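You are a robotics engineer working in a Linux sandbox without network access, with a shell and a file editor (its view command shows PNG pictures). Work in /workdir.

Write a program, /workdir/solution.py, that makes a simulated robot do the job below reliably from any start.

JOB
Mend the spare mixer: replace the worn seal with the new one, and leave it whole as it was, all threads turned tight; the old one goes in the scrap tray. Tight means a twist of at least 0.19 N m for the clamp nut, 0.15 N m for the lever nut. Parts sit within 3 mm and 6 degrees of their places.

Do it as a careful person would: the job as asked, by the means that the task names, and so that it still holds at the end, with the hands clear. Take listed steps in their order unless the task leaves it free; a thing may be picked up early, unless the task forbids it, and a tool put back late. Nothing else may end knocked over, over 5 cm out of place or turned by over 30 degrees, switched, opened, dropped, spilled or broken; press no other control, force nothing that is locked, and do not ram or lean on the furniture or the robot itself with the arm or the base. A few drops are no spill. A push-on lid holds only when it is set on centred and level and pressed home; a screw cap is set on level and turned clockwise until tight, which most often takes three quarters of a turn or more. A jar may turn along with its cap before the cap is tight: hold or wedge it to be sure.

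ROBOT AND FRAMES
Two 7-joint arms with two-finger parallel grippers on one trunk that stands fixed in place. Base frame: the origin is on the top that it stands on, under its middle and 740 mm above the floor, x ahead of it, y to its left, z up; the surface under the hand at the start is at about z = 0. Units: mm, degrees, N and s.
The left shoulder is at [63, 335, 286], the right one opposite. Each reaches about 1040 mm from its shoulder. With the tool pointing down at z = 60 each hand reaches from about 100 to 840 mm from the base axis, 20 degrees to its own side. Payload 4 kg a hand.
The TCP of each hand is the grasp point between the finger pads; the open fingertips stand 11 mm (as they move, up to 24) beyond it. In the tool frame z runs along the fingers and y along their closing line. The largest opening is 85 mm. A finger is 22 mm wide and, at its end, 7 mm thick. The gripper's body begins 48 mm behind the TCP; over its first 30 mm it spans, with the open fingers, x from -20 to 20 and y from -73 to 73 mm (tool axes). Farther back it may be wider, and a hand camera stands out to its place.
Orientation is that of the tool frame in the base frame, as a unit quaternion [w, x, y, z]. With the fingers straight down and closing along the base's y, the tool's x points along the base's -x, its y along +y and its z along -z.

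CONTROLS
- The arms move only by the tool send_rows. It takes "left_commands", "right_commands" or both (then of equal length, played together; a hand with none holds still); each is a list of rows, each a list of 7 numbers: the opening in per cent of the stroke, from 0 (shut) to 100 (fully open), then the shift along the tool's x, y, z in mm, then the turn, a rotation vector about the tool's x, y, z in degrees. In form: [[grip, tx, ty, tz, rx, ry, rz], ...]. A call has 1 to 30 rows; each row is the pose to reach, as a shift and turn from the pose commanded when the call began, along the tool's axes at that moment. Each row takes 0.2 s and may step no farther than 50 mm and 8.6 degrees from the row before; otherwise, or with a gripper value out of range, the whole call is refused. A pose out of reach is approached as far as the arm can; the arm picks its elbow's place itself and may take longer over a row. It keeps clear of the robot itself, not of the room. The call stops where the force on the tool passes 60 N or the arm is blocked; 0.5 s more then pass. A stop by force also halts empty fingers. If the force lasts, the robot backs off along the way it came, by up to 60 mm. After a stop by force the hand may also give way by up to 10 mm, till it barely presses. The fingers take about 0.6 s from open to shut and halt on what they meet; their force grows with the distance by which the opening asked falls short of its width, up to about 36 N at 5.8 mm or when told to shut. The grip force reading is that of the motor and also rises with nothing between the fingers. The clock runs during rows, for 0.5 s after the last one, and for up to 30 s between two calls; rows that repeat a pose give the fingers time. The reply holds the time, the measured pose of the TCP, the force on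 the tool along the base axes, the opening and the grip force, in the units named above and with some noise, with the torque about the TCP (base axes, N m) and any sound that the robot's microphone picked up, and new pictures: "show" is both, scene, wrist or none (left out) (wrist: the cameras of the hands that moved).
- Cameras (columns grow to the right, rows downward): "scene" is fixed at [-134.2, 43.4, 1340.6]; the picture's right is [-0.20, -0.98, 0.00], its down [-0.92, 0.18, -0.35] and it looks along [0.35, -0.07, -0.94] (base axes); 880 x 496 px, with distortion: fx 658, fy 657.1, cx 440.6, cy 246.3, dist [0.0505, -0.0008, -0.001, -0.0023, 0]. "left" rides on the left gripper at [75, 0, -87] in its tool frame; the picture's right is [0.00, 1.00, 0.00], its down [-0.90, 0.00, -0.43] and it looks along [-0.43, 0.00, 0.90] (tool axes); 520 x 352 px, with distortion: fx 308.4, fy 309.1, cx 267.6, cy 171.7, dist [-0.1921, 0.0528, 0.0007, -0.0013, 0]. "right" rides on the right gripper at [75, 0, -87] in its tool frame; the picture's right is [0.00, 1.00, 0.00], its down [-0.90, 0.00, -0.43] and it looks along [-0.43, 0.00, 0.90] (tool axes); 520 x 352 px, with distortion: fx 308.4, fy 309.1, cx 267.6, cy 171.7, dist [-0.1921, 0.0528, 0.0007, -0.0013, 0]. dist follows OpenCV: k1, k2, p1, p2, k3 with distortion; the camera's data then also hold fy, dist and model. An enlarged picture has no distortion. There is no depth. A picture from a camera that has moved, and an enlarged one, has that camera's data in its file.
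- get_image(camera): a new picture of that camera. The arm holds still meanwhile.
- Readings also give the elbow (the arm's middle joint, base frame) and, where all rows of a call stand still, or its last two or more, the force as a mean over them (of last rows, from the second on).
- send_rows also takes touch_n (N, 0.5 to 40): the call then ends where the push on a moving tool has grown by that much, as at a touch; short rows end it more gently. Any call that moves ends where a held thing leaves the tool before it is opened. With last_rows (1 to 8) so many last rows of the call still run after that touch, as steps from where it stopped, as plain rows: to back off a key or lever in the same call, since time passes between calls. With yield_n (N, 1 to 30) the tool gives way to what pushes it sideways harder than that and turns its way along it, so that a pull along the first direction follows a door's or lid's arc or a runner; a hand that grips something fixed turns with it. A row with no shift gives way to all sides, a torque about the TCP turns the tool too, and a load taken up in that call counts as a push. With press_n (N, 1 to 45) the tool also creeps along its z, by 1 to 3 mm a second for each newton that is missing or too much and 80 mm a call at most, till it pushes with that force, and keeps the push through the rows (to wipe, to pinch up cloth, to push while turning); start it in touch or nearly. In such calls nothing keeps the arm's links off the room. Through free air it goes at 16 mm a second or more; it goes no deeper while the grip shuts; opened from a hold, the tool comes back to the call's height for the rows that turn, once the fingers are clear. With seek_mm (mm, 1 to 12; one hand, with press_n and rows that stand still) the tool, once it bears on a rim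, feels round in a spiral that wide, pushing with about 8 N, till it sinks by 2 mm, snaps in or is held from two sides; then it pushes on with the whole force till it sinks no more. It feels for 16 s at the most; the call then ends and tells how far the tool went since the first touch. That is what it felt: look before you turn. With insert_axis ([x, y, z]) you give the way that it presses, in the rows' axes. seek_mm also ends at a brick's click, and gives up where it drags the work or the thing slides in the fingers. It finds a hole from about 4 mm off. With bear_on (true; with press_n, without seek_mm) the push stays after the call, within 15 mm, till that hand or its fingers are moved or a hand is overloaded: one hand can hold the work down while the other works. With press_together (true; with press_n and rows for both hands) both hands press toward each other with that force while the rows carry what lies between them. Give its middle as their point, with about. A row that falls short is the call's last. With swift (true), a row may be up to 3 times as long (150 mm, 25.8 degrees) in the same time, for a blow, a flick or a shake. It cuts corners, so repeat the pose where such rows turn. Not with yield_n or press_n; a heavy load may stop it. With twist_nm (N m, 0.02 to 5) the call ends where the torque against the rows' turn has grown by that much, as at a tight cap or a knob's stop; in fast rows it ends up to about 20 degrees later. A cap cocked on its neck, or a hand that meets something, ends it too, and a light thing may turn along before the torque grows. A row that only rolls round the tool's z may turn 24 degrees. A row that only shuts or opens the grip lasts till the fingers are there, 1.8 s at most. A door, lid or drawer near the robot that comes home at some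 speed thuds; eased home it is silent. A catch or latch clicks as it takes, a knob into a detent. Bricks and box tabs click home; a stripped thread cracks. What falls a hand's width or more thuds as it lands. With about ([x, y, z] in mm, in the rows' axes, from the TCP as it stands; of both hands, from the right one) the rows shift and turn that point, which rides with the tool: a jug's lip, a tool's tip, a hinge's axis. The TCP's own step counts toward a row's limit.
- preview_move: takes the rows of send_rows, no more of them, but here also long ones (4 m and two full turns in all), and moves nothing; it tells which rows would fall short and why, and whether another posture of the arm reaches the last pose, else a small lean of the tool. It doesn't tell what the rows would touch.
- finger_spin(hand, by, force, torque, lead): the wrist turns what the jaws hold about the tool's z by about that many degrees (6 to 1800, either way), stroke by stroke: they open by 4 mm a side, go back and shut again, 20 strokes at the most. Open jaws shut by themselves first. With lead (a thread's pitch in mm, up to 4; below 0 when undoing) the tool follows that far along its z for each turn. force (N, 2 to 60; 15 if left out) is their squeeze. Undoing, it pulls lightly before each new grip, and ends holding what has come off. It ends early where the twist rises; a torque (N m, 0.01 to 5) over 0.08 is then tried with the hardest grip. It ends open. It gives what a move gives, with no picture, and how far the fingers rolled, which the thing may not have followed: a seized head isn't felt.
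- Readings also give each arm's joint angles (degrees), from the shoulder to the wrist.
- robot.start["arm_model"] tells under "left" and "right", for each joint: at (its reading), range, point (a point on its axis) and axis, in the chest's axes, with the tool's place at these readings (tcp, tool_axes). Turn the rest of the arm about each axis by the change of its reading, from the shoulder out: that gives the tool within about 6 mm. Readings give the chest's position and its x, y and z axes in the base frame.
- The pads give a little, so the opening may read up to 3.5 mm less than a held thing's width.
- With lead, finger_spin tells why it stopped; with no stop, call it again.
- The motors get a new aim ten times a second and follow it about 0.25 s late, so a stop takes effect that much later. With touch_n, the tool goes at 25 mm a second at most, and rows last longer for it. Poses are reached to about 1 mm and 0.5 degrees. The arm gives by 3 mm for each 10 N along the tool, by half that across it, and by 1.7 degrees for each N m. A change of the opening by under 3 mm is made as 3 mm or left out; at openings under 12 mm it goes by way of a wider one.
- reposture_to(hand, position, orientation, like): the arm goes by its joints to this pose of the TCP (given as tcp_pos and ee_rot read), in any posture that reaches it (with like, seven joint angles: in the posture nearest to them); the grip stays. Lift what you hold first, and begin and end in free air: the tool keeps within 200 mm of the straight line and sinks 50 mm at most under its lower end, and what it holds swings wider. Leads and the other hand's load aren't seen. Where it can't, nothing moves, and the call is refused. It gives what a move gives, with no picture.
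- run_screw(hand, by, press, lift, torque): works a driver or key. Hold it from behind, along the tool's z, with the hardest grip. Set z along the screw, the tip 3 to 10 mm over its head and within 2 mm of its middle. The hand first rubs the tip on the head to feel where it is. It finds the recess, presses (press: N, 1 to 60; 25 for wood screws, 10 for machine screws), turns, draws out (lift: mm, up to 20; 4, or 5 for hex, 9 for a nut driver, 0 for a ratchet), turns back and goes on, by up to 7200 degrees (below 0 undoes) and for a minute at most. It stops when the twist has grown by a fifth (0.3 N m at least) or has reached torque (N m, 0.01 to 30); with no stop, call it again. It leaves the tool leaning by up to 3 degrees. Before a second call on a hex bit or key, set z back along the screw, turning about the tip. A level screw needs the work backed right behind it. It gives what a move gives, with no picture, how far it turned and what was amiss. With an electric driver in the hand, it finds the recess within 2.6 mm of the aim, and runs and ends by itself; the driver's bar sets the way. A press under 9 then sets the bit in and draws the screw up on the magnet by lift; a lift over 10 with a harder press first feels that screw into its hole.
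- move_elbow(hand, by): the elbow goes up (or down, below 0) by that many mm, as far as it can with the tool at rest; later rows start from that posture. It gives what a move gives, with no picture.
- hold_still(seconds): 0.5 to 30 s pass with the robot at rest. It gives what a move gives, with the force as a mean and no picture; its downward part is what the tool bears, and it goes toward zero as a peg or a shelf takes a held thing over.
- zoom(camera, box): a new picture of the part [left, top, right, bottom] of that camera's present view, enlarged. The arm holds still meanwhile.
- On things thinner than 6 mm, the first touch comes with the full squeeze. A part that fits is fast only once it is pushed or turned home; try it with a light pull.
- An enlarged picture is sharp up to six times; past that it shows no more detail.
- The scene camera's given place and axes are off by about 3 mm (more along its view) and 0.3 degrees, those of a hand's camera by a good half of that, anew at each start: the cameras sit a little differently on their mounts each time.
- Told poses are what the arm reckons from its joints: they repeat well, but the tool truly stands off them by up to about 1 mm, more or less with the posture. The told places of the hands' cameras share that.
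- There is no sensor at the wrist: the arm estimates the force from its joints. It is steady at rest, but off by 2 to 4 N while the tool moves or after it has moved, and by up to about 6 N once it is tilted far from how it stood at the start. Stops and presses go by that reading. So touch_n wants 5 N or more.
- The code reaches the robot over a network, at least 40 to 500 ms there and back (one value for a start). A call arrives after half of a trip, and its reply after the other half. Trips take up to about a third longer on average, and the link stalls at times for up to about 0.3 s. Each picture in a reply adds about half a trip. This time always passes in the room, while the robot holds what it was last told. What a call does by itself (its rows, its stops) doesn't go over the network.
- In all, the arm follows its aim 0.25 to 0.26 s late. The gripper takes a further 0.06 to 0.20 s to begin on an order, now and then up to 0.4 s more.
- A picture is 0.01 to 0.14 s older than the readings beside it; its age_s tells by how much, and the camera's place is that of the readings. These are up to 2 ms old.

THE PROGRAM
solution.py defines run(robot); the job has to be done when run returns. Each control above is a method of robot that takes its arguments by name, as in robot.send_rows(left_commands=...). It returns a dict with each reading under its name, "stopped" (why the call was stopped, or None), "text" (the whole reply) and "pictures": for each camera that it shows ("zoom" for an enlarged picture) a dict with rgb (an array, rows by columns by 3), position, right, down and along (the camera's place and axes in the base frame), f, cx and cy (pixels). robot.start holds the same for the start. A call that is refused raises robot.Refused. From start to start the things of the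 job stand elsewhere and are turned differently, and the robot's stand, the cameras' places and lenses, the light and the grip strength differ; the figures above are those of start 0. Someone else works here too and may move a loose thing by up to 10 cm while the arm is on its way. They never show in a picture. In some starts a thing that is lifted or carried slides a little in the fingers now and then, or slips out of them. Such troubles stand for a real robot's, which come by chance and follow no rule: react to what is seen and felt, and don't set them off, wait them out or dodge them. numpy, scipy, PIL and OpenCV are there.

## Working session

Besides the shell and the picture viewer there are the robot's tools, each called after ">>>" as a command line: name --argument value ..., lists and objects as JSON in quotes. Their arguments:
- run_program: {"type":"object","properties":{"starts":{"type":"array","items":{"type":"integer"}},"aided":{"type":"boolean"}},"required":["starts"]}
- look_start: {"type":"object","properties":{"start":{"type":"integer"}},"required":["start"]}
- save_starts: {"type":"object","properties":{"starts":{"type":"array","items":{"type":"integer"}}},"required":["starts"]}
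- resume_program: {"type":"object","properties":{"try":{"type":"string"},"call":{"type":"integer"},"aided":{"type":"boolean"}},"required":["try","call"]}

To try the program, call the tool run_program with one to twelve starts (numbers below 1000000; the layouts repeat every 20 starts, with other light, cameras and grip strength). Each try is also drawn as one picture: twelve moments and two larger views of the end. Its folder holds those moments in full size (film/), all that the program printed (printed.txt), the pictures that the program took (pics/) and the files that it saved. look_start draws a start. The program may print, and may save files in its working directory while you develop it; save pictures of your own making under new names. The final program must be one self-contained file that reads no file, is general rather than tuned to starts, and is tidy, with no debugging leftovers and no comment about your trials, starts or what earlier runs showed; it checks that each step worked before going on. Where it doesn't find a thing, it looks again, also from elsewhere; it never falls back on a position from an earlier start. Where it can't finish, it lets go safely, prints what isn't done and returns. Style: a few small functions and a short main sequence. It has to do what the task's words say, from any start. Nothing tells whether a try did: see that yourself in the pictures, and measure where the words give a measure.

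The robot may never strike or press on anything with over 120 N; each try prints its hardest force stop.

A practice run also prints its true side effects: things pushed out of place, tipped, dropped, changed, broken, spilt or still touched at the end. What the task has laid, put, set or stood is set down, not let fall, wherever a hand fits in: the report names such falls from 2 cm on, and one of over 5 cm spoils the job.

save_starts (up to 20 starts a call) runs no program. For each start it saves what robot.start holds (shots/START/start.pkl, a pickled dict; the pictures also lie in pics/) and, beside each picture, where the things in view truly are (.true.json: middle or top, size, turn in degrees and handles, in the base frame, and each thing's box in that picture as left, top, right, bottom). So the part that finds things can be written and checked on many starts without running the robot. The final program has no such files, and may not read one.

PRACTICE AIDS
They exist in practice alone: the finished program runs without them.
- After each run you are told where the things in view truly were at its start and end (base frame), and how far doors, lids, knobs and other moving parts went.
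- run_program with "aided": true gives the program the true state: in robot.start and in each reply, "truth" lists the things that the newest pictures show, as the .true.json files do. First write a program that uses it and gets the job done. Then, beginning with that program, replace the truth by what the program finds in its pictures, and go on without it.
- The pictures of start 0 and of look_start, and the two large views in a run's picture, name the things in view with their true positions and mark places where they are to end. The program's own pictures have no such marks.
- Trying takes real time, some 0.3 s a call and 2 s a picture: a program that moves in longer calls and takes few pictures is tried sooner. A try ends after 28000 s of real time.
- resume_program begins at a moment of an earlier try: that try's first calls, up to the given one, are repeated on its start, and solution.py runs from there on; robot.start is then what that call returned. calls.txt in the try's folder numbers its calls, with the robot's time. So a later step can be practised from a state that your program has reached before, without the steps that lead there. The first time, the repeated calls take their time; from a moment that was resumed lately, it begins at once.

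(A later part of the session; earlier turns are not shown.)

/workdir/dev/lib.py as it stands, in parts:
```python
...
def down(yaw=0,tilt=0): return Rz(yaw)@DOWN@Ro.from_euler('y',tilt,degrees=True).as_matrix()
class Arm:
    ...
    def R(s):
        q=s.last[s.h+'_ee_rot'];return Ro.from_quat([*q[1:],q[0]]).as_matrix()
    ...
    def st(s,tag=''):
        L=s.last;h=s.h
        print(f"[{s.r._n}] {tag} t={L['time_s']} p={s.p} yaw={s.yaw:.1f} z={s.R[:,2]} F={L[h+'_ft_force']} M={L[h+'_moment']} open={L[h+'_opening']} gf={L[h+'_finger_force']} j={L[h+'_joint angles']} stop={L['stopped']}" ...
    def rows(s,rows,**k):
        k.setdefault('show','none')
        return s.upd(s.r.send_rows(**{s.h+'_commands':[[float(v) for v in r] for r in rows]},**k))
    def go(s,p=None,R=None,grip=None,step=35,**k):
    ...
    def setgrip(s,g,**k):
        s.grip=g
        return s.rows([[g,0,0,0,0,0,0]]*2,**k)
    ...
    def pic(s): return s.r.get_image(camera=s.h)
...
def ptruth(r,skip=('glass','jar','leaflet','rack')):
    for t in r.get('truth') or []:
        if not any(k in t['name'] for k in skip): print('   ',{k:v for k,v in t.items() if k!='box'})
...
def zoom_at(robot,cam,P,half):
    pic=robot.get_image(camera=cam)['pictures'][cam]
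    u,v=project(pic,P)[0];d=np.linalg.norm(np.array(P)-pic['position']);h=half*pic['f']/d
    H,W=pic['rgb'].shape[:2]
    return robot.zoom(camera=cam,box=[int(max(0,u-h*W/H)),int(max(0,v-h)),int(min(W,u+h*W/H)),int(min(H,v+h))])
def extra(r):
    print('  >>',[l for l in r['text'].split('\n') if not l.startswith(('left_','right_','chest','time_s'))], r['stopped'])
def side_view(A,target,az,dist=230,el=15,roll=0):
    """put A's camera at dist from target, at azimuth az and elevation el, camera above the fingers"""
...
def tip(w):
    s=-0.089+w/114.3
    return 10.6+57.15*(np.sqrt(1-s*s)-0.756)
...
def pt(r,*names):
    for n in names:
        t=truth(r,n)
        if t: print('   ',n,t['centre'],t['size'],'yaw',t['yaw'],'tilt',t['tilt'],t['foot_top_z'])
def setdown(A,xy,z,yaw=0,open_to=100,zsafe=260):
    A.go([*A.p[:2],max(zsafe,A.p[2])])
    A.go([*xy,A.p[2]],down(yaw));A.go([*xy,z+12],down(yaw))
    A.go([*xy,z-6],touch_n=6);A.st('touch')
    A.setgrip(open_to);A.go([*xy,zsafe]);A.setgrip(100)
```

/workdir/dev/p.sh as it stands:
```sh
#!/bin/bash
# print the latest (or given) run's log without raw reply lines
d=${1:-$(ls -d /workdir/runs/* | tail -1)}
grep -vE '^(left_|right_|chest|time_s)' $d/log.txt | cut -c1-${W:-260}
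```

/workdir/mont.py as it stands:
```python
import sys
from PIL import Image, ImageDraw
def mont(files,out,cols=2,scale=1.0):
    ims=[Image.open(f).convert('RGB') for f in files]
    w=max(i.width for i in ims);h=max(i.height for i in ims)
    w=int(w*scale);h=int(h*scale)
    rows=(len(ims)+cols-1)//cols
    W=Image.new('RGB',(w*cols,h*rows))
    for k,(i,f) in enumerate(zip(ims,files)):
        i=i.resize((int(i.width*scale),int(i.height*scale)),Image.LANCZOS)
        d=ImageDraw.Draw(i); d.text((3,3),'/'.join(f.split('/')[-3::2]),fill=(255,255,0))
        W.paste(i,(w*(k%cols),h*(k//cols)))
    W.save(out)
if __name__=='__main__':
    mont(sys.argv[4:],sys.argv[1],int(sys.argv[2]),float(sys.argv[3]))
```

```bash
cd /workdir; dev/p.sh | grep -vE "'name': '(new seal|scrap|seal stand)"; d=$(ls -d runs/* | tail -1); tail -1 $d/calls.txt
```

```text
[2] still t=307.3 p=[ 280.  -120.4  215.2] yaw=-0.0 z=[ 0.  0. -1.] F=[-0.4, -1.0, 0.3] M=[0.06, -0.23, 0.16] open=85.2 gf=0.1 j=[29.2, 49.0, -70.9, 81.4, 46.1, 81.6, 80.0] stop=None
[3] still t=308.3 p=[ 280.  -120.4  215.2] yaw=-0.0 z=[ 0.  0. -1.] F=[-0.4, -0.9, 0.3] M=[0.05, -0.22, 0.14] open=85.2 gf=0.0 j=[29.2, 49.0, -70.9, 81.4, 46.1, 81.6, 80.0] stop=None
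[4] still t=309.3 p=[ 280.  -120.4  215.2] yaw=-0.0 z=[ 0.  0. -1.] F=[-0.3, -0.9, 0.3] M=[0.05, -0.21, 0.18] open=85.2 gf=0.0 j=[29.2, 49.0, -70.9, 81.4, 46.1, 81.6, 80.0] stop=None
0.3 [ 280.  -120.4  215.2]
0.3 [ 278.9 -119.2  215.2]
0.3 [ 278.9 -119.2  215.3]
0.3 [ 278.9 -119.2  215.3]
-0.3 [ 278.9 -119.2  215.3]
-0.3 [ 278.9 -119.2  215.3]
-0.3 [ 278.9 -119.2  215.3]
-0.3 [ 278.8 -120.1  215.1]
-0.3 [ 278.8 -120.1  215. ]
-0.3 [ 278.8 -120.1  215.1]
0.3 [ 278.8 -120.1  215. ]
0.3 [ 278.8 -120.1  215.1]
0.3 [ 278.8 -120.1  215.1]
0.3 [ 278.8 -120.1  215. ]
0.3 [ 278.8 -120.1  215.1]
0.3 [ 277.6 -120.1  215. ]
-0.3 [ 279.  -120.1  215.3]
-0.3 [ 278.9 -120.1  215.2]
-0.3 [ 278.9 -120.1  215.2]
-0.3 [ 278.9 -120.1  215.2]
-0.3 [ 279.8 -120.2  215.2]
-0.3 [ 279.7 -120.2  215.2]
0.3 [ 279.7 -120.2  215.2]
0.3 [ 279.8 -120.2  215.2]
20 [ 278.9 -119.8  235.9]
   [ 278.9 -119.7  235.6]
20 [ 278.7 -120.1  256. ]
   [ 278.8 -120.2  255.6]
20 [ 279.2 -120.3  275.5]
   [ 279.2 -120.3  275. ]
-20 [ 279.7 -120.2  254.7]
   [ 279.6 -120.2  255.1]
-20 [ 279.7 -120.2  235.1]
   [ 279.6 -120.2  235.2]
-20 [ 278.8 -120.1  215.5]
   [ 279.2 -120.2  215.5]
[45]  t=344.4 p=[ 278.9 -120.3  142.3] yaw=-0.0 z=[ 0.  0. -1.] F=[-1.2, 0.3, -0.7] M=[-0.13, -0.21, 0.13] open=85.2 gf=0.1 j=[29.5, 54.2, -67.8, 88.0, 51.6, 73.4, 75.5] stop=None
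[46] grip t=346.2 p=[ 279.5 -120.   142.3] yaw=-0.0 z=[ 0. -0. -1.] F=[-0.7, 0.9, -1.2] M=[-0.14, 0.05, -0.02] open=43.2 gf=35.2 j=[29.4, 54.2, -67.8, 88.1, 51.6, 73.3, 75.6] stop=None
[47] turned t=349.8 p=[ 278.6 -120.3  143.4] yaw=-119.7 z=[-0.   -0.01 -1.  ] F=[-1.7, 0.5, -2.1] M=[-0.35, 0.13, 0.17] open=43.2 gf=35.4 j=[102.2, 52.9, 73.3, 91.5, -52.4, 75.7, -81.6] stop=None
[48] pull t=351.4 p=[ 278.6 -120.3  143.4] yaw=-119.7 z=[-0.   -0.01 -1.  ] F=[-1.5, -1.7, -7.1] M=[-0.37, 0.12, 0.19] open=43.2 gf=35.3 j=[102.2, 52.8, 73.1, 91.5, -52.3, 75.6, -81.6] stop=None
    clamp nut [279.0, -120.0, 111.0] [44.0, 50.0, 64.0] yaw 150.0 tilt 0 [79.0, 143.0]
[53] back t=357.5 p=[ 279.4 -119.6  143.2] yaw=0.3 z=[ 0.   -0.01 -1.  ] F=[0.1, -1.1, -0.3] M=[0.11, 0.05, -0.09] open=63.6 gf=0.2 j=[29.9, 52.3, -65.1, 88.4, 49.2, 71.3, 77.0] stop=None
[54] grip t=359.4 p=[ 279.3 -120.1  143.1] yaw=0.3 z=[ 0.   -0.01 -1.  ] F=[-0.3, -0.3, -0.7] M=[-0.06, -0.05, -0.2] open=43.2 gf=35.8 j=[30.0, 52.3, -65.0, 88.3, 49.2, 71.2, 77.0] stop=None
[55] turned t=363.3 p=[ 278.7 -120.1  144.1] yaw=-119.6 z=[-0.   -0.01 -1.  ] F=[-1.2, -1.8, -2.1] M=[0.06, -0.1, -0.04] open=43.2 gf=35.2 j=[102.6, 53.7, 74.8, 91.4, -53.3, 76.8, -80.9] stop=None
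[56] pull t=364.9 p=[ 278.7 -120.1  144.1] yaw=-119.7 z=[ 0.   -0.01 -1.  ] F=[0.0, -4.0, -8.2] M=[-0.07, 0.03, -0.07] open=43.2 gf=35.9 j=[102.6, 53.7, 74.7, 91.4, -53.3, 76.7, -80.9] stop=None
    clamp nut [279.0, -120.0, 112.0] [44.0, 50.0, 64.0] yaw 30.0 tilt 0 [80.0, 144.0]
[61] back t=371.0 p=[ 279.5 -119.4  144.1] yaw=0.2 z=[ 0. -0. -1.] F=[0.0, -0.8, 0.4] M=[0.03, 0.0, -0.05] open=63.6 gf=0.0 j=[29.4, 53.3, -66.9, 88.2, 50.5, 72.6, 76.1] stop=None
[62] grip t=372.9 p=[ 279.6 -119.9  144. ] yaw=0.1 z=[ 0.   -0.01 -1.  ] F=[-0.5, -0.8, 0.1] M=[0.02, -0.05, -0.28] open=43.2 gf=35.4 j=[29.5, 53.3, -66.8, 88.2, 50.5, 72.5, 76.2] stop=None
[63] turned t=376.7 p=[ 278.9 -120.4  145. ] yaw=-119.9 z=[-0.   -0.01 -1.  ] F=[-2.7, -0.2, -0.4] M=[0.01, 0.16, 0.02] open=43.2 gf=35.9 j=[102.6, 53.7, 74.8, 91.3, -53.4, 77.0, -80.6] stop=None
[64] pull t=378.3 p=[ 278.9 -120.3  145. ] yaw=-119.9 z=[-0.   -0.01 -1.  ] F=[-1.9, -2.1, -6.7] M=[0.02, 0.18, 0.07] open=43.2 gf=35.8 j=[102.6, 53.6, 74.8, 91.3, -53.3, 77.0, -80.7] stop=None
    clamp nut [279.0, -120.0, 113.0] [44.0, 50.0, 64.0] yaw -90.0 tilt 0 [81.0, 145.0]
[69] back t=384.4 p=[ 279.9 -119.9  145.9] yaw=0.2 z=[-0.   -0.01 -1.  ] F=[-0.8, -0.6, 1.2] M=[0.14, -0.17, 0.08] open=63.6 gf=0.2 j=[29.4, 53.2, -67.0, 88.0, 50.4, 72.8, 76.3] stop=None
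[70] grip t=386.3 p=[ 279.5 -119.9  145. ] yaw=0.1 z=[-0. -0. -1.] F=[-0.6, -0.6, 1.9] M=[0.11, -0.26, 0.0] open=43.2 gf=35.7 j=[29.5, 53.2, -66.8, 88.0, 50.4, 72.7, 76.4] stop=None
[71] turned t=390.0 p=[ 278.7 -120.3  146.1] yaw=-119.7 z=[-0.   -0.01 -1.  ] F=[-4.1, -0.3, 0.3] M=[0.07, -0.31, 0.06] open=43.2 gf=35.5 j=[102.6, 53.4, 74.5, 91.3, -53.0, 76.7, -81.0] stop=None
[72] pull t=391.6 p=[ 278.7 -120.3  146.1] yaw=-119.9 z=[-0.   -0.01 -1.  ] F=[-2.6, -2.4, -6.7] M=[-0.01, -0.21, 0.07] open=43.2 gf=36.2 j=[102.6, 53.3, 74.4, 91.3, -52.9, 76.7, -81.0] stop=None
    clamp nut [279.0, -120.0, 114.0] [44.0, 50.0, 64.0] yaw 150.0 tilt 0 [82.0, 146.0]
[77] back t=397.7 p=[ 278.9 -119.7  146.7] yaw=-0.1 z=[ 0.   -0.01 -1.  ] F=[0.3, -1.4, 0.1] M=[0.14, -0.01, -0.12] open=63.6 gf=0.0 j=[29.3, 53.2, -67.3, 88.2, 50.6, 72.8, 76.3] stop=None
[78] grip t=399.4 p=[ 279.  -120.   146.3] yaw=0.5 z=[ 0.   -0.01 -1.  ] F=[0.2, -1.6, 0.5] M=[0.04, 0.01, -0.03] open=43.2 gf=35.9 j=[29.4, 53.1, -67.0, 88.2, 50.5, 72.6, 75.9] stop=None
[79] turned t=403.1 p=[ 279.2 -119.8  147. ] yaw=-119.6 z=[ 0.   -0.01 -1.  ] F=[-0.7, 0.6, 0.1] M=[0.06, -0.08, -0.07] open=43.2 gf=36.3 j=[102.5, 53.3, 74.5, 91.2, -52.8, 76.8, -81.3] stop=None
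[80] pull t=404.6 p=[ 279.5 -119.5  149.7] yaw=-119.8 z=[-0.   -0.01 -1.  ] F=[-1.0, 0.9, -1.9] M=[0.0, -0.09, 0.01] open=43.2 gf=35.7 j=[102.5, 52.9, 74.5, 91.0, -52.4, 77.0, -81.3] stop=None
    clamp nut [280.0, -120.0, 117.0] [44.0, 50.0, 64.0] yaw 30.0 tilt 1 [85.0, 149.0]
176 404.9 s zoom
```

```bash
cd /workdir; cat > solution.py <<'E'
import sys; sys.path.insert(0,'/workdir/dev')
from lib import *
def run(robot):
    L=Arm(robot,'left');R=Arm(robot,'right')
    L.grip=0
    c=np.array([279,-120,130.])
    L.go(L.p+[0,0,100],step=5);L.st()
    r=zoom_at(robot,'right',c,55);pt(r,'mixer cartridge','thrust ring','clamp nut','worn seal');ptruth(r)
    L.go([279,-120,260],down(120));L.go([279,-120,260],down(0))
    setdown(L,[460,260],tip(44)+42,open_to=80)
    L.go([279,-120,260],down(0));L.go([279,-120,200],down(0))
    r=zoom_at(robot,'left',[279,-120,135],50)
    L.go([279,-120,102+tip(35)],down(0),grip=70,step=8);L.st()
    L.setgrip(0);L.st('cart');L.pic()
    r=zoom_at(robot,'right',c,55)
    L.go(L.p+[0,0,40],step=3);L.st()
    r=zoom_at(robot,'right',c+[0,0,-25],35);ptruth(r)
    L.go(L.p+[0,0,80]);L.st()
    p,Rm=side_view(R,L.p-[0,0,30],-90,230,-15)
    R.go(p,Rm);R.st()
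    r=zoom_at(robot,'right',L.p-[0,0,30],30)
    p,Rm=side_view(R,[279,-120,95],-90,300,30)
    R.go(p,Rm);R.st()
    setdown(L,[400,360],tip(35)+9,open_to=70)
    r=L.pic();pt(r,'mixer cartridge','thrust ring')
    L.go([279,-120,260],down(0));L.go([279,-120,140],down(0))
    r=zoom_at(robot,'left',[279,-120,93],25);pt(r,'worn seal')
    L.go([279,-120,87.5+tip(35)],down(0),grip=70,step=8);L.st()
    L.setgrip(0);L.st('seal')
    r=zoom_at(robot,'left',[279,-120,93],25)
    r=zoom_at(robot,'right',[279,-120,93],25)
    L.go(L.p+[0,0,30],step=2);L.st()
    r=zoom_at(robot,'right',[279,-120,100],25);pt(r,'worn seal')
    L.go(L.p+[0,0,60])
    setdown(L,[349,111],tip(35)+5,open_to=55,zsafe=200)
    r=L.pic();pt(r,'worn seal')
    L.go([279,-120,200],down(0));L.go([279,-120,130],down(0))
    r=zoom_at(robot,'left',[279,-120,90],25);ptruth(r)
E
```

```text
(no output)
```

>>> resume_program --try "008_start0" --call 176 --aided true

```text
start 0: the program ran to its end; ended at 487 s after 63 calls; force stops 0; side effects: none; picture: runs/009_start0/film.png
truly, at the start (base frame, mm): new seal middle [215.0, 46.0, 22.0], turned -119.0 degrees; mixer lever middle [246.0, -120.0, 162.0], turned -90.0 degrees; chrome cover middle [279.0, -120.0, 111.0], turned -90.0 degrees; lever nut middle [279.0, -120.0, 174.0], turned -90.0 degrees; scrap tray top [349.0, 111.0, 4.0], turned -105.0 degrees; spare mixer leaflet middle [538.0, -109.0, 133.0], turned -91.0 degrees; glass lid middle [309.0, -290.0, 7.0], turned -90.0 degrees; yellow plum jar middle [289.0, -380.0, 35.0], turned -90.0 degrees; glass lid middle [379.0, -380.0, 7.0], turned -90.0 degrees; glass lid middle [219.0, -295.0, 7.0], turned -90.0 degrees; cherry jar middle [199.0, -385.0,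 35.0], turned -90.0 degrees; yellow plum jar middle [284.0, -470.0, 35.0], turned -90.0 degrees; glass lid middle [374.0, -475.0, 7.0], turned -90.0 degrees; scrap tray middle [349.0, 111.0, 13.0], turned -105.0 degrees
truly, at the end (base frame, mm): new seal middle [215.0, 46.0, 22.0], turned -119.0 degrees; mixer cartridge middle [399.0, 360.0, 42.0], turned -87.0 degrees; mixer lever middle [237.0, 228.0, 15.0], turned -88.0 degrees; clamp nut middle [460.0, 260.0, 32.0], turned 150.0 degrees; chrome cover middle [381.0, 260.0, 35.0], turned -90.0 degrees; lever nut middle [197.0, 154.0, 8.0], turned 89.0 degrees; worn seal middle [349.0, 111.0, 8.0], turned -89.0 degrees; scrap tray top [349.0, 111.0, 4.0], turned -105.0 degrees; yellow plum jar middle [289.0, -380.0, 35.0], turned -90.0 degrees; glass lid middle [309.0, -290.0, 7.0], turned -90.0 degrees; glass lid middle [219.0, -295.0, 7.0], turned -90.0 degrees; cherry jar middle [199.0, -385.0, 35.0], turned -90.0 degrees; glass lid middle [379.0, -380.0, 7.0], turned -90.0 degrees; yellow plum jar middle [285.0, -463.0, 35.0], turned -89.0 degrees; seal stand middle [215.0, 46.0, 9.0], turned 61.0 degrees; cherry jar middle [194.0, -475.0, 35.0], turned -90.0 degrees
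```

```bash
cd /workdir; W=170 dev/p.sh | grep -vE "'name': '(new seal|scrap|seal stand|lever nut|mixer lever|chrome)"; d=$(ls -d runs/* | tail -1); tail -1 $d/calls.txt;  python3 mont.py pics/a.png 3 1 $(ls $d/pics/*.png | grep -v 000_ | grep -E 'zoom')
```

```text
[2]  t=409.6 p=[ 279.2 -119.7  250.7] yaw=-119.7 z=[-0.   -0.01 -1.  ] F=[-0.7, -0.9, -4.5] M=[0.02, -0.08, 0.03] open=43.2 gf=35.2 j=[103.0, 46.1, 79.3, 81.2, -45.4, 88.
    mixer cartridge [279.0, -120.0, 135.0] [35.0, 35.0, 83.0] yaw -87.0 tilt 0 [93.0, 176.0]
    thrust ring [279.0, -120.0, 133.0] [35.0, 35.0, 8.0] yaw -86.0 tilt 0 [129.0, 137.0]
    clamp nut [279.0, -120.0, 218.0] [44.0, 50.0, 64.0] yaw 30.0 tilt 1 [186.0, 250.0]
    worn seal [279.0, -120.0, 90.0] [35.0, 35.0, 7.0] yaw -89.0 tilt 0 [86.0, 93.0]
    {'name': 'mixer cartridge', 'centre': [279.0, -120.0, 135.0], 'size': [35.0, 35.0, 83.0], 'yaw': -87.0, 'tilt': 0, 'foot_top_z': [93.0, 176.0]}
    {'name': 'thrust ring', 'centre': [279.0, -120.0, 133.0], 'size': [35.0, 35.0, 8.0], 'yaw': -86.0, 'tilt': 0, 'foot_top_z': [129.0, 137.0]}
    {'name': 'clamp nut', 'centre': [279.0, -120.0, 218.0], 'size': [44.0, 50.0, 64.0], 'yaw': 30.0, 'tilt': 1, 'foot_top_z': [186.0, 250.0]}
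    {'name': 'worn seal', 'centre': [279.0, -120.0, 90.0], 'size': [35.0, 35.0, 7.0], 'yaw': -89.0, 'tilt': 0, 'foot_top_z': [86.0, 93.0]}
[10] touch t=424.4 p=[459.6 259.8  64.4] yaw=0.1 z=[ 0.  0. -1.] F=[-0.2, -2.0, -0.3] M=[0.37, 0.07, 0.01] open=43.2 gf=35.6 j=[4.8, 34.0, -7.1, 112.8, 7.3, 33.7, 163.2] 
[18]  t=436.3 p=[ 279.4 -119.5  127.8] yaw=0.2 z=[ 0. -0. -1.] F=[-0.4, 0.4, 6.2] M=[0.05, -0.11, -0.09] open=59.2 gf=0.1 j=[50.5, 38.4, -21.8, 90.1, 16.5, 54.7, 102.2] s
[19] cart t=438.2 p=[ 279.7 -119.6  127.9] yaw=0.0 z=[ 0. -0. -1.] F=[-0.2, -0.6, 5.7] M=[0.4, -0.19, -0.01] open=34.8 gf=35.8 j=[50.5, 38.4, -21.9, 90.0, 16.6, 54.7, 102
[23]  t=442.1 p=[ 279.2 -120.5  166.3] yaw=-0.1 z=[ 0.  0. -1.] F=[0.8, -1.2, -3.1] M=[0.25, 0.32, -0.22] open=34.8 gf=35.9 j=[49.7, 35.7, -23.3, 86.8, 15.3, 60.6, 103.5]
    {'name': 'mixer cartridge', 'centre': [279.0, -120.0, 173.0], 'size': [35.0, 35.0, 83.0], 'yaw': -87.0, 'tilt': 0, 'foot_top_z': [131.0, 214.0]}
    {'name': 'thrust ring', 'centre': [279.0, -120.0, 172.0], 'size': [35.0, 35.0, 8.0], 'yaw': -87.0, 'tilt': 2, 'foot_top_z': [168.0, 177.0]}
    {'name': 'clamp nut', 'centre': [460.0, 260.0, 32.0], 'size': [44.0, 50.0, 64.0], 'yaw': 150.0, 'tilt': 0, 'foot_top_z': [0.0, 64.0]}
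    {'name': 'worn seal', 'centre': [279.0, -121.0, 90.0], 'size': [35.0, 35.0, 7.0], 'yaw': -89.0, 'tilt': 0, 'foot_top_z': [86.0, 93.0]}
[26]  t=443.6 p=[ 279.3 -119.8  246.3] yaw=-0.1 z=[-0.  0. -1.] F=[0.1, 1.1, -1.1] M=[-0.1, 0.19, -0.11] open=34.8 gf=35.3 j=[48.8, 31.2, -25.2, 78.8, 13.3, 73.0, 105.4] 
[27]  t=444.9 p=[ 277.8 -265.5  188.6] yaw=87.9 z=[-0.01  0.93  0.37] F=[4.1, 7.6, -0.5] M=[0.41, -0.15, 0.48] open=85.2 gf=0.1 j=[-86.7, 100.6, -50.4, 118.7, -10.9, 67.3
[30]  t=446.7 p=[ 279.7 -298.9  161.5] yaw=-87.3 z=[ 0.01  1.   -0.08] F=[1.1, 6.7, -0.9] M=[0.1, 0.01, 0.14] open=85.2 gf=0.1 j=[-88.8, 79.3, -53.3, 121.1, -6.7, 61.5, 1
[34] touch t=454.8 p=[399.8 360.   34.9] yaw=-0.1 z=[-0.  0. -1.] F=[-1.5, 0.0, 2.2] M=[-0.18, 0.01, -0.11] open=34.8 gf=35.5 j=[-23.8, 36.3, -25.5, 125.4, 36.4, 25.6, 14
    mixer cartridge [399.0, 360.0, 42.0] [35.0, 35.0, 83.0] yaw -87.0 tilt 0 [0.0, 83.0]
    thrust ring [399.0, 360.0, 40.0] [35.0, 35.0, 8.0] yaw -89.0 tilt 0 [36.0, 44.0]
    worn seal [279.0, -121.0, 90.0] [35.0, 35.0, 7.0] yaw -89.0 tilt 0 [86.0, 93.0]
[43]  t=466.3 p=[ 279.2 -120.1  110.8] yaw=-0.0 z=[ 0. -0. -1.] F=[-1.4, 0.1, 1.6] M=[-0.05, -0.12, -0.11] open=59.2 gf=0.0 j=[39.5, 45.1, -41.8, 90.6, 34.0, 57.5, 88.4] 
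[44] seal t=468.2 p=[ 279.2 -120.2  110.7] yaw=-0.0 z=[ 0. -0. -1.] F=[-1.2, 0.0, 1.1] M=[-0.12, -0.13, -0.19] open=34.4 gf=36.0 j=[39.5, 45.1, -41.8, 90.6, 34.0, 57.4, 8
[49]  t=472.3 p=[ 278.8 -120.   141.1] yaw=0.0 z=[ 0. -0. -1.] F=[0.1, 1.0, -2.0] M=[-0.09, -0.12, -0.1] open=34.4 gf=35.8 j=[38.7, 42.8, -43.4, 88.7, 32.1, 61.3, 89.9] s
    worn seal [279.0, -120.0, 120.0] [35.0, 35.0, 7.0] yaw -89.0 tilt 0 [117.0, 124.0]
[56] touch t=479.5 p=[348.4 110.2  27.9] yaw=-0.0 z=[-0. -0. -1.] F=[-1.4, -0.9, 2.0] M=[-0.05, -0.03, 0.15] open=34.4 gf=35.9 j=[13.3, 41.0, -33.5, 121.4, 45.0, 30.5, 99
    worn seal [349.0, 111.0, 8.0] [35.0, 35.0, 7.0] yaw -89.0 tilt 0 [4.0, 11.0]
    {'name': 'mixer cartridge', 'centre': [399.0, 360.0, 42.0], 'size': [35.0, 35.0, 83.0], 'yaw': -87.0, 'tilt': 0, 'foot_top_z': [0.0, 83.0]}
    {'name': 'clamp nut', 'centre': [460.0, 260.0, 32.0], 'size': [44.0, 50.0, 64.0], 'yaw': 150.0, 'tilt': 0, 'foot_top_z': [0.0, 64.0]}
    {'name': 'worn seal', 'centre': [349.0, 111.0, 8.0], 'size': [35.0, 35.0, 7.0], 'yaw': -89.0, 'tilt': 0, 'foot_top_z': [4.0, 11.0]}
239 487.1 s zoom
```

View /workdir/pics/a.png

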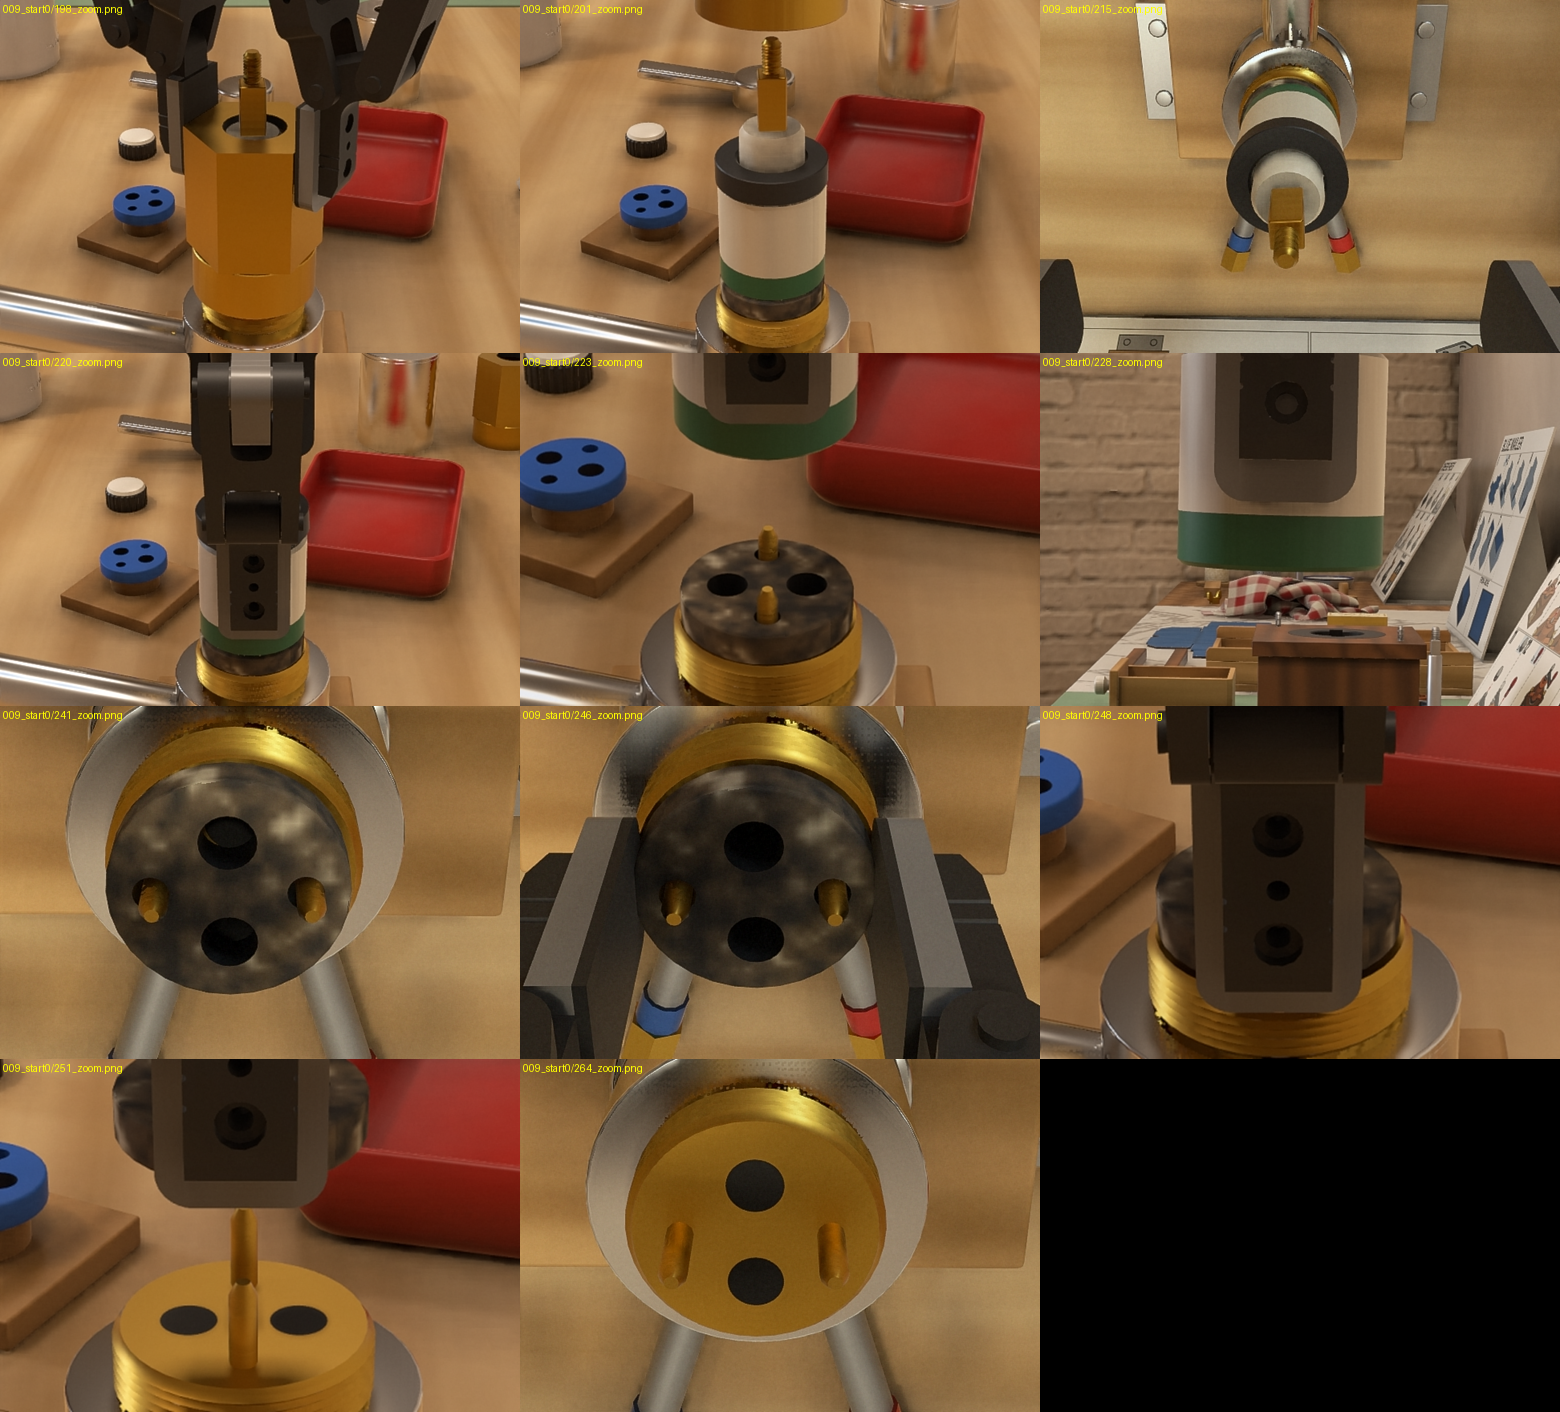

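```bash
cd /workdir; cat > solution.py <<'E'
import sys; sys.path.insert(0,'/workdir/dev')
from lib import *
def fetch(L,xy,z,yaw,o=70):
    L.go([*L.p[:2],260]);L.go([*xy,260],down(yaw),grip=o);L.go([*xy,z+25],down(yaw));L.go([*xy,z],down(yaw),step=8)
    L.setgrip(0);L.st('got');L.go([*xy,260],down(yaw))
def run(robot):
    L=Arm(robot,'left');R=Arm(robot,'right')
    L.grip=100
    c=np.array([279,-120,130.])
    p,Rm=side_view(R,[279,-120,110],-90,330,35)
    R.go(R.p+[0,0,80]);R.go(p,Rm);R.st()
    L.go([279,-120,200]);L.go([215,46,200]);L.go([215,46,80],down(-29))
    zoom_at(robot,'left',[215,46,25],25)
    fetch(L,[215,46],17+tip(35),-29)
    L.go([279,-120,260],down(0));L.go([279,-120,130],down(0));L.st()
    r=zoom_at(robot,'left',[279,-120,105],30);pt(r,'new seal')
    L.go([279,-120,105],down(0),touch_n=6,step=2);L.st('seal in')
    L.setgrip(60);L.go(L.p+[0,0,40])
    r=zoom_at(robot,'left',[279,-120,93],25);pt(r,'new seal')
    fetch(L,[399,360],40,3)
    L.go([279,-120,260],down(0));L.go([279,-120,150],down(0));L.st()
    r=zoom_at(robot,'left',[279,-120,130],50);pt(r,'mixer cartridge')
    L.go([279,-120,127],down(0),touch_n=6,step=2);L.st('cart in')
    L.setgrip(70);L.go(L.p+[0,0,100])
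    r=zoom_at(robot,'left',[279,-120,130],50);pt(r,'mixer cartridge','thrust ring')
    L.go([279,-120,260],down(0));L.go([460,260,260],down(0));L.go([460,260,130],down(0))
    r=zoom_at(robot,'left',[460,260,60],40)
    fetch(L,[460,260],64,0,90)
    L.go([279,-120,260],down(0));L.go([279,-120,245],down(0));L.st()
    r=zoom_at(robot,'left',[279,-120,220],50);pt(r,'clamp nut')
    L.go([279,-120,140],down(0),touch_n=6,step=5);L.st('nut on')
    r=zoom_at(robot,'right',c,55);pt(r,'clamp nut','mixer cartridge','thrust ring')
E
```

```text
(no output)
```

>>> resume_program --try "009_start0" --call 239 --aided true

```text
start 0: the program ran to its end; ended at 561 s after 55 calls; force stops 0; side effects: mixer nut is still touched; picture: runs/010_start0/film.png
truly, at the start (base frame, mm): new seal middle [215.0, 46.0, 22.0], turned -119.0 degrees; mixer lever middle [246.0, -120.0, 162.0], turned -90.0 degrees; chrome cover middle [279.0, -120.0, 111.0], turned -90.0 degrees; lever nut middle [279.0, -120.0, 174.0], turned -90.0 degrees; scrap tray top [349.0, 111.0, 4.0], turned -105.0 degrees; spare mixer leaflet middle [538.0, -109.0, 133.0], turned -91.0 degrees; glass lid middle [309.0, -290.0, 7.0], turned -90.0 degrees; yellow plum jar middle [289.0, -380.0, 35.0], turned -90.0 degrees; glass lid middle [379.0, -380.0, 7.0], turned -90.0 degrees; glass lid middle [219.0, -295.0, 7.0], turned -90.0 degrees; cherry jar middle [199.0, -385.0, 35.0], turned -90.0 degrees; yellow plum jar middle [284.0, -470.0, 35.0], turned -90.0 degrees; glass lid middle [374.0, -475.0, 7.0], turned -90.0 degrees; scrap tray middle [349.0, 111.0, 13.0], turned -105.0 degrees
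truly, at the end (base frame, mm): new seal middle [279.0, -120.0, 90.0], turned -90.0 degrees; mixer cartridge middle [279.0, -119.0, 135.0], turned -90.0 degrees; thrust ring middle [279.0, -120.0, 133.0], turned -91.0 degrees; mixer lever middle [237.0, 228.0, 15.0], turned -88.0 degrees; clamp nut middle [279.0, -120.0, 114.0], turned 150.0 degrees; chrome cover middle [381.0, 260.0, 35.0], turned -90.0 degrees; lever nut middle [197.0, 154.0, 8.0], turned 89.0 degrees; worn seal middle [349.0, 111.0, 8.0], turned -89.0 degrees; scrap tray top [349.0, 111.0, 4.0], turned -105.0 degrees; yellow plum jar middle [289.0, -380.0, 35.0], turned -90.0 degrees; glass lid middle [309.0, -290.0, 7.0], turned -90.0 degrees; cherry jar middle [199.0, -385.0, 35.0], turned -90.0 degrees; glass lid middle [219.0, -295.0, 7.0], turned -90.0 degrees; seal stand middle [214.0, 45.0, 9.0], turned 61.0 degrees; yellow plum jar middle [285.0, -463.0, 35.0], turned -89.0 degrees; glass lid middle [379.0, -380.0, 7.0], turned -90.0 degrees
```

```bash
cd /workdir; W=150 dev/p.sh; d=$(ls -d runs/* | tail -1); tail -1 $d/calls.txt;  python3 mont.py pics/a.png 3 1 $(ls $d/pics/*.png | grep -v 000_ | grep -E 'zoom' | tail -8)
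```

```text
[3]  t=489.3 p=[ 279.6 -316.2  209.8] yaw=-89.7 z=[ 0.    0.99 -0.16] F=[1.6, 5.5, -1.4] M=[0.02, 0.02, 0.25] open=85.2 gf=0.1 j=[-91.4, 69.6, -59.5, 
[13] got t=501.8 p=[215.6  44.7  40.6] yaw=-29.0 z=[ 0.01 -0.   -1.  ] F=[-2.2, -0.3, -0.8] M=[-0.13, -0.04, -0.23] open=33.1 gf=34.9 j=[32.6, 38.5, -
[16]  t=507.2 p=[ 277.5 -119.7  130.1] yaw=-0.0 z=[ 0.  0. -1.] F=[-2.0, -0.6, 2.2] M=[0.16, -0.19, 0.0] open=33.1 gf=35.1 j=[38.2, 44.5, -44.9, 89.1,
    new seal [277.0, -119.0, 111.0] [35.0, 35.0, 7.0] yaw -90.0 tilt 1 [107.0, 115.0]
[19] seal in t=510.9 p=[ 279.5 -119.9  109.2] yaw=-0.0 z=[-0. -0. -1.] F=[0.7, -0.8, 1.6] M=[0.41, 0.3, -0.22] open=34.4 gf=34.9 j=[38.3, 46.1, -43.9,
    new seal [279.0, -120.0, 90.0] [35.0, 35.0, 7.0] yaw -90.0 tilt 0 [86.0, 93.0]
[28] got t=523.3 p=[399.7 360.6  40.5] yaw=3.1 z=[ 0. -0. -1.] F=[0.2, -0.7, 0.1] M=[-0.05, 0.14, 0.13] open=34.8 gf=35.5 j=[-27.7, 36.6, -30.6, 125.3
[31]  t=530.5 p=[ 279.3 -120.1  150.2] yaw=0.3 z=[ 0.  0. -1.] F=[-0.3, 0.0, 0.9] M=[-0.06, 0.27, -0.26] open=34.8 gf=35.8 j=[37.7, 42.9, -45.7, 87.8,
    mixer cartridge [279.0, -120.0, 152.0] [35.0, 35.0, 83.0] yaw -90.0 tilt 0 [110.0, 193.0]
[34] cart in t=533.6 p=[ 279.3 -119.7  133.6] yaw=-0.2 z=[-0.01  0.   -1.  ] F=[-0.8, -1.0, 2.8] M=[0.15, -0.03, -0.01] open=34.8 gf=35.8 j=[37.8, 44.
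    mixer cartridge [279.0, -119.0, 135.0] [35.0, 35.0, 83.0] yaw -90.0 tilt 0 [93.0, 176.0]
    thrust ring [279.0, -120.0, 133.0] [35.0, 35.0, 8.0] yaw -91.0 tilt 0 [129.0, 137.0]
[48] got t=549.6 p=[459.5 259.9  63.7] yaw=-0.2 z=[-0. -0. -1.] F=[-2.2, -1.2, 0.6] M=[0.36, -0.2, -0.13] open=43.2 gf=35.3 j=[-17.8, 41.4, -40.8, 111
[51]  t=555.4 p=[ 278.8 -119.7  245. ] yaw=-0.1 z=[-0. -0. -1.] F=[0.0, -1.9, 0.2] M=[0.35, 0.11, -0.23] open=43.2 gf=35.4 j=[36.5, 37.1, -49.4, 78.9,
    clamp nut [279.0, -120.0, 214.0] [44.0, 50.0, 64.0] yaw 150.0 tilt 0 [182.0, 246.0]
[54] nut on t=560.9 p=[ 278.6 -120.1  146.5] yaw=-0.1 z=[ 0.    0.01 -1.  ] F=[-1.0, -0.7, -1.0] M=[0.22, -0.08, -0.1] open=43.2 gf=35.2 j=[38.1, 43.3
    clamp nut [279.0, -120.0, 114.0] [44.0, 50.0, 64.0] yaw 150.0 tilt 0 [83.0, 146.0]
    mixer cartridge [279.0, -119.0, 135.0] [35.0, 35.0, 83.0] yaw -90.0 tilt 0 [93.0, 176.0]
    thrust ring [279.0, -120.0, 133.0] [35.0, 35.0, 8.0] yaw -91.0 tilt 0 [129.0, 137.0]
294 561.1 s zoom
```

View /workdir/pics/a.png

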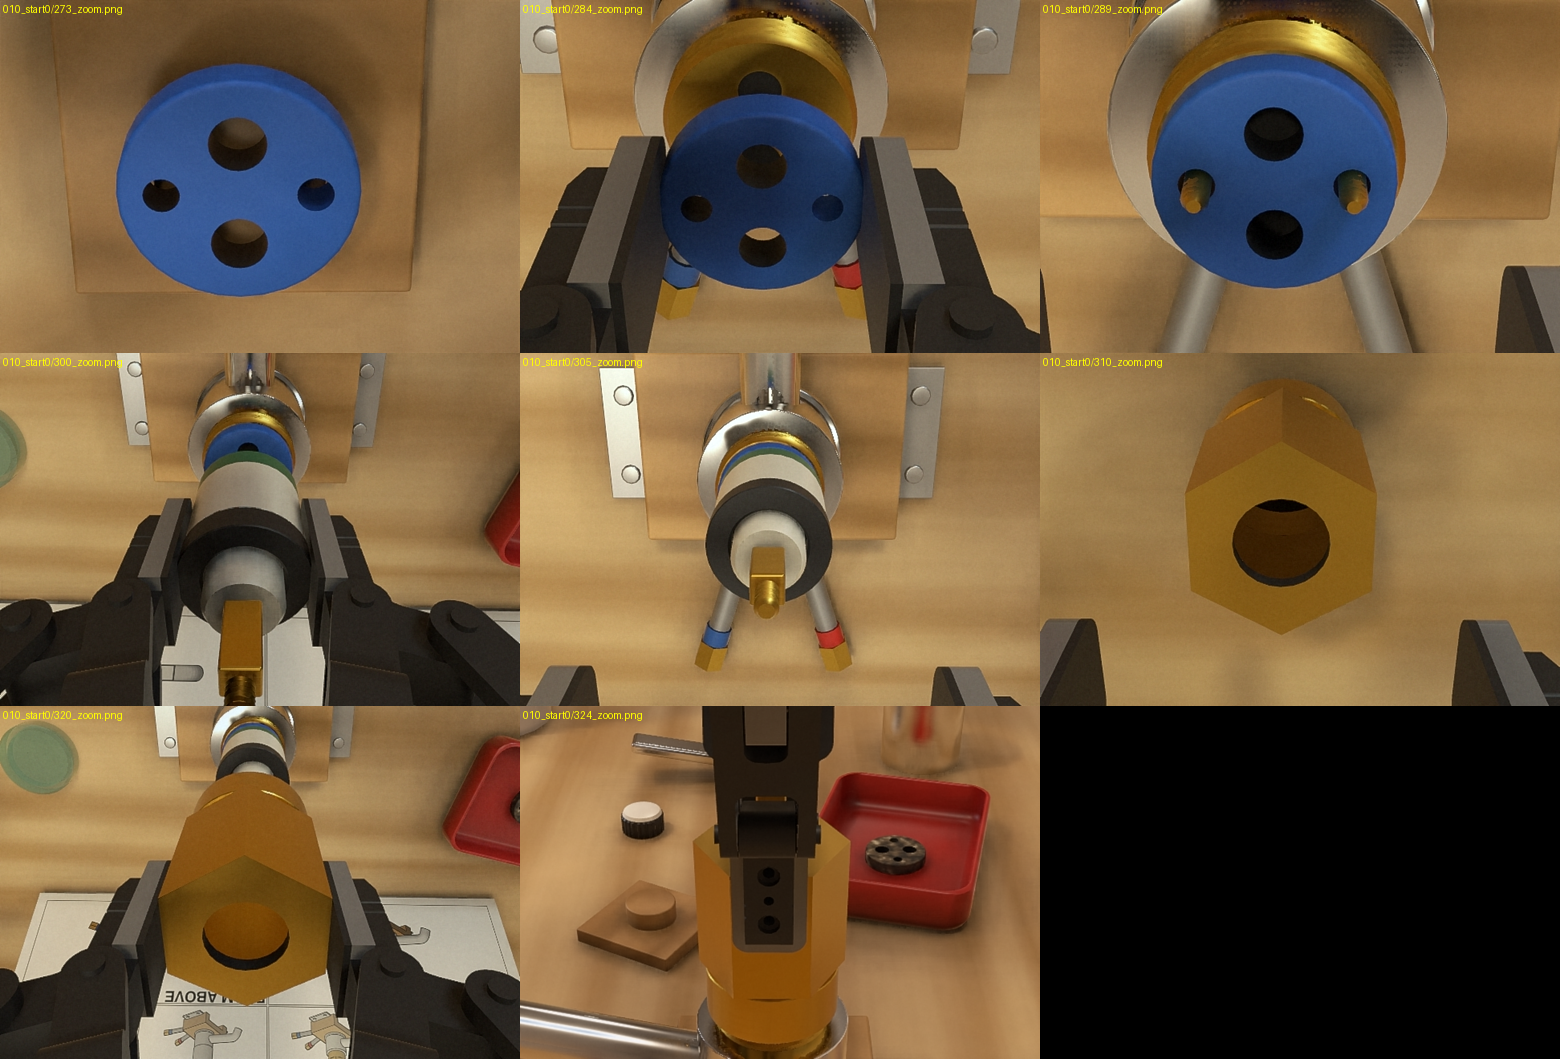

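```bash
cd /workdir; cat > solution.py <<'E'
import sys; sys.path.insert(0,'/workdir/dev')
from lib import *
def run(robot):
    L=Arm(robot,'left');R=Arm(robot,'right')
    L.grip=0
    def back(a):
        L.setgrip(75);n=int(np.ceil(a/24))
        L.rows([[75,0,0,0,0,0,-a*i/n] for i in range(1,n+1)]);L.setgrip(0)
    back(240);L.st()
    L.rows([[0,0,0,1.5,0,0,0]]);L.st()
    tot=0
    for k in range(6):
        r=L.rows([[0,0,0,i/20,0,0,12*i] for i in range(1,21)],twist_nm=0.15);L.st('turned');extra(r)
        r=L.pic();pt(r,'clamp nut','mixer cartridge')
        if L.last['stopped'] or 'stop' in L.last['text']: pass
        y=L.yaw
        if abs(y)>5: break
        back(240)
    for k in range(14):
        r=L.rows([[0,0,0,0,0,0,1.5],[0,0,0,0,0,0,3],[0,0,0,0,0,0,3],[0,0,0,0,0,0,3]]);L.st('more');extra(r)
    r=L.pic();pt(r,'clamp nut','mixer cartridge')
E
```

```text
(no output)
```

>>> resume_program --try "010_start0" --call 294 --aided true

```text
start 0: the program ran to its end; ended at 592 s after 21 calls; force stops 0; side effects: mixer nut is still touched; picture: runs/011_start0/film.png
truly, at the start (base frame, mm): new seal middle [215.0, 46.0, 22.0], turned -119.0 degrees; mixer lever middle [246.0, -120.0, 162.0], turned -90.0 degrees; chrome cover middle [279.0, -120.0, 111.0], turned -90.0 degrees; lever nut middle [279.0, -120.0, 174.0], turned -90.0 degrees; scrap tray top [349.0, 111.0, 4.0], turned -105.0 degrees; spare mixer leaflet middle [538.0, -109.0, 133.0], turned -91.0 degrees; glass lid middle [309.0, -290.0, 7.0], turned -90.0 degrees; yellow plum jar middle [289.0, -380.0, 35.0], turned -90.0 degrees; glass lid middle [379.0, -380.0, 7.0], turned -90.0 degrees; glass lid middle [219.0, -295.0, 7.0], turned -90.0 degrees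; cherry jar middle [199.0, -385.0, 35.0], turned -90.0 degrees; yellow plum jar middle [284.0, -470.0, 35.0], turned -90.0 degrees; glass lid middle [374.0, -475.0, 7.0], turned -90.0 degrees; scrap tray middle [349.0, 111.0, 13.0], turned -105.0 degrees
truly, at the end (base frame, mm): mixer cartridge middle [279.0, -119.0, 135.0], turned -90.0 degrees; mixer lever middle [237.0, 228.0, 15.0], turned -88.0 degrees; clamp nut middle [279.0, -120.0, 114.0], turned 23.0 degrees; chrome cover middle [381.0, 260.0, 35.0], turned -90.0 degrees; lever nut middle [197.0, 154.0, 8.0], turned 89.0 degrees; worn seal middle [349.0, 111.0, 8.0], turned -89.0 degrees; scrap tray top [349.0, 111.0, 4.0], turned -105.0 degrees; yellow plum jar middle [289.0, -380.0, 35.0], turned -90.0 degrees; glass lid middle [309.0, -290.0, 7.0], turned -90.0 degrees; cherry jar middle [199.0, -385.0, 35.0], turned -90.0 degrees; glass lid middle [219.0, -295.0, 7.0], turned -90.0 degrees; seal stand middle [214.0, 45.0, 9.0], turned 61.0 degrees; yellow plum jar middle [285.0, -463.0, 35.0], turned -89.0 degrees; glass lid middle [379.0, -380.0, 7.0], turned -90.0 degrees; cherry jar middle [194.0, -475.0, 35.0], turned -90.0 degrees; spare mixer leaflet middle [538.0, -109.0, 133.0], turned -91.0 degrees
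```

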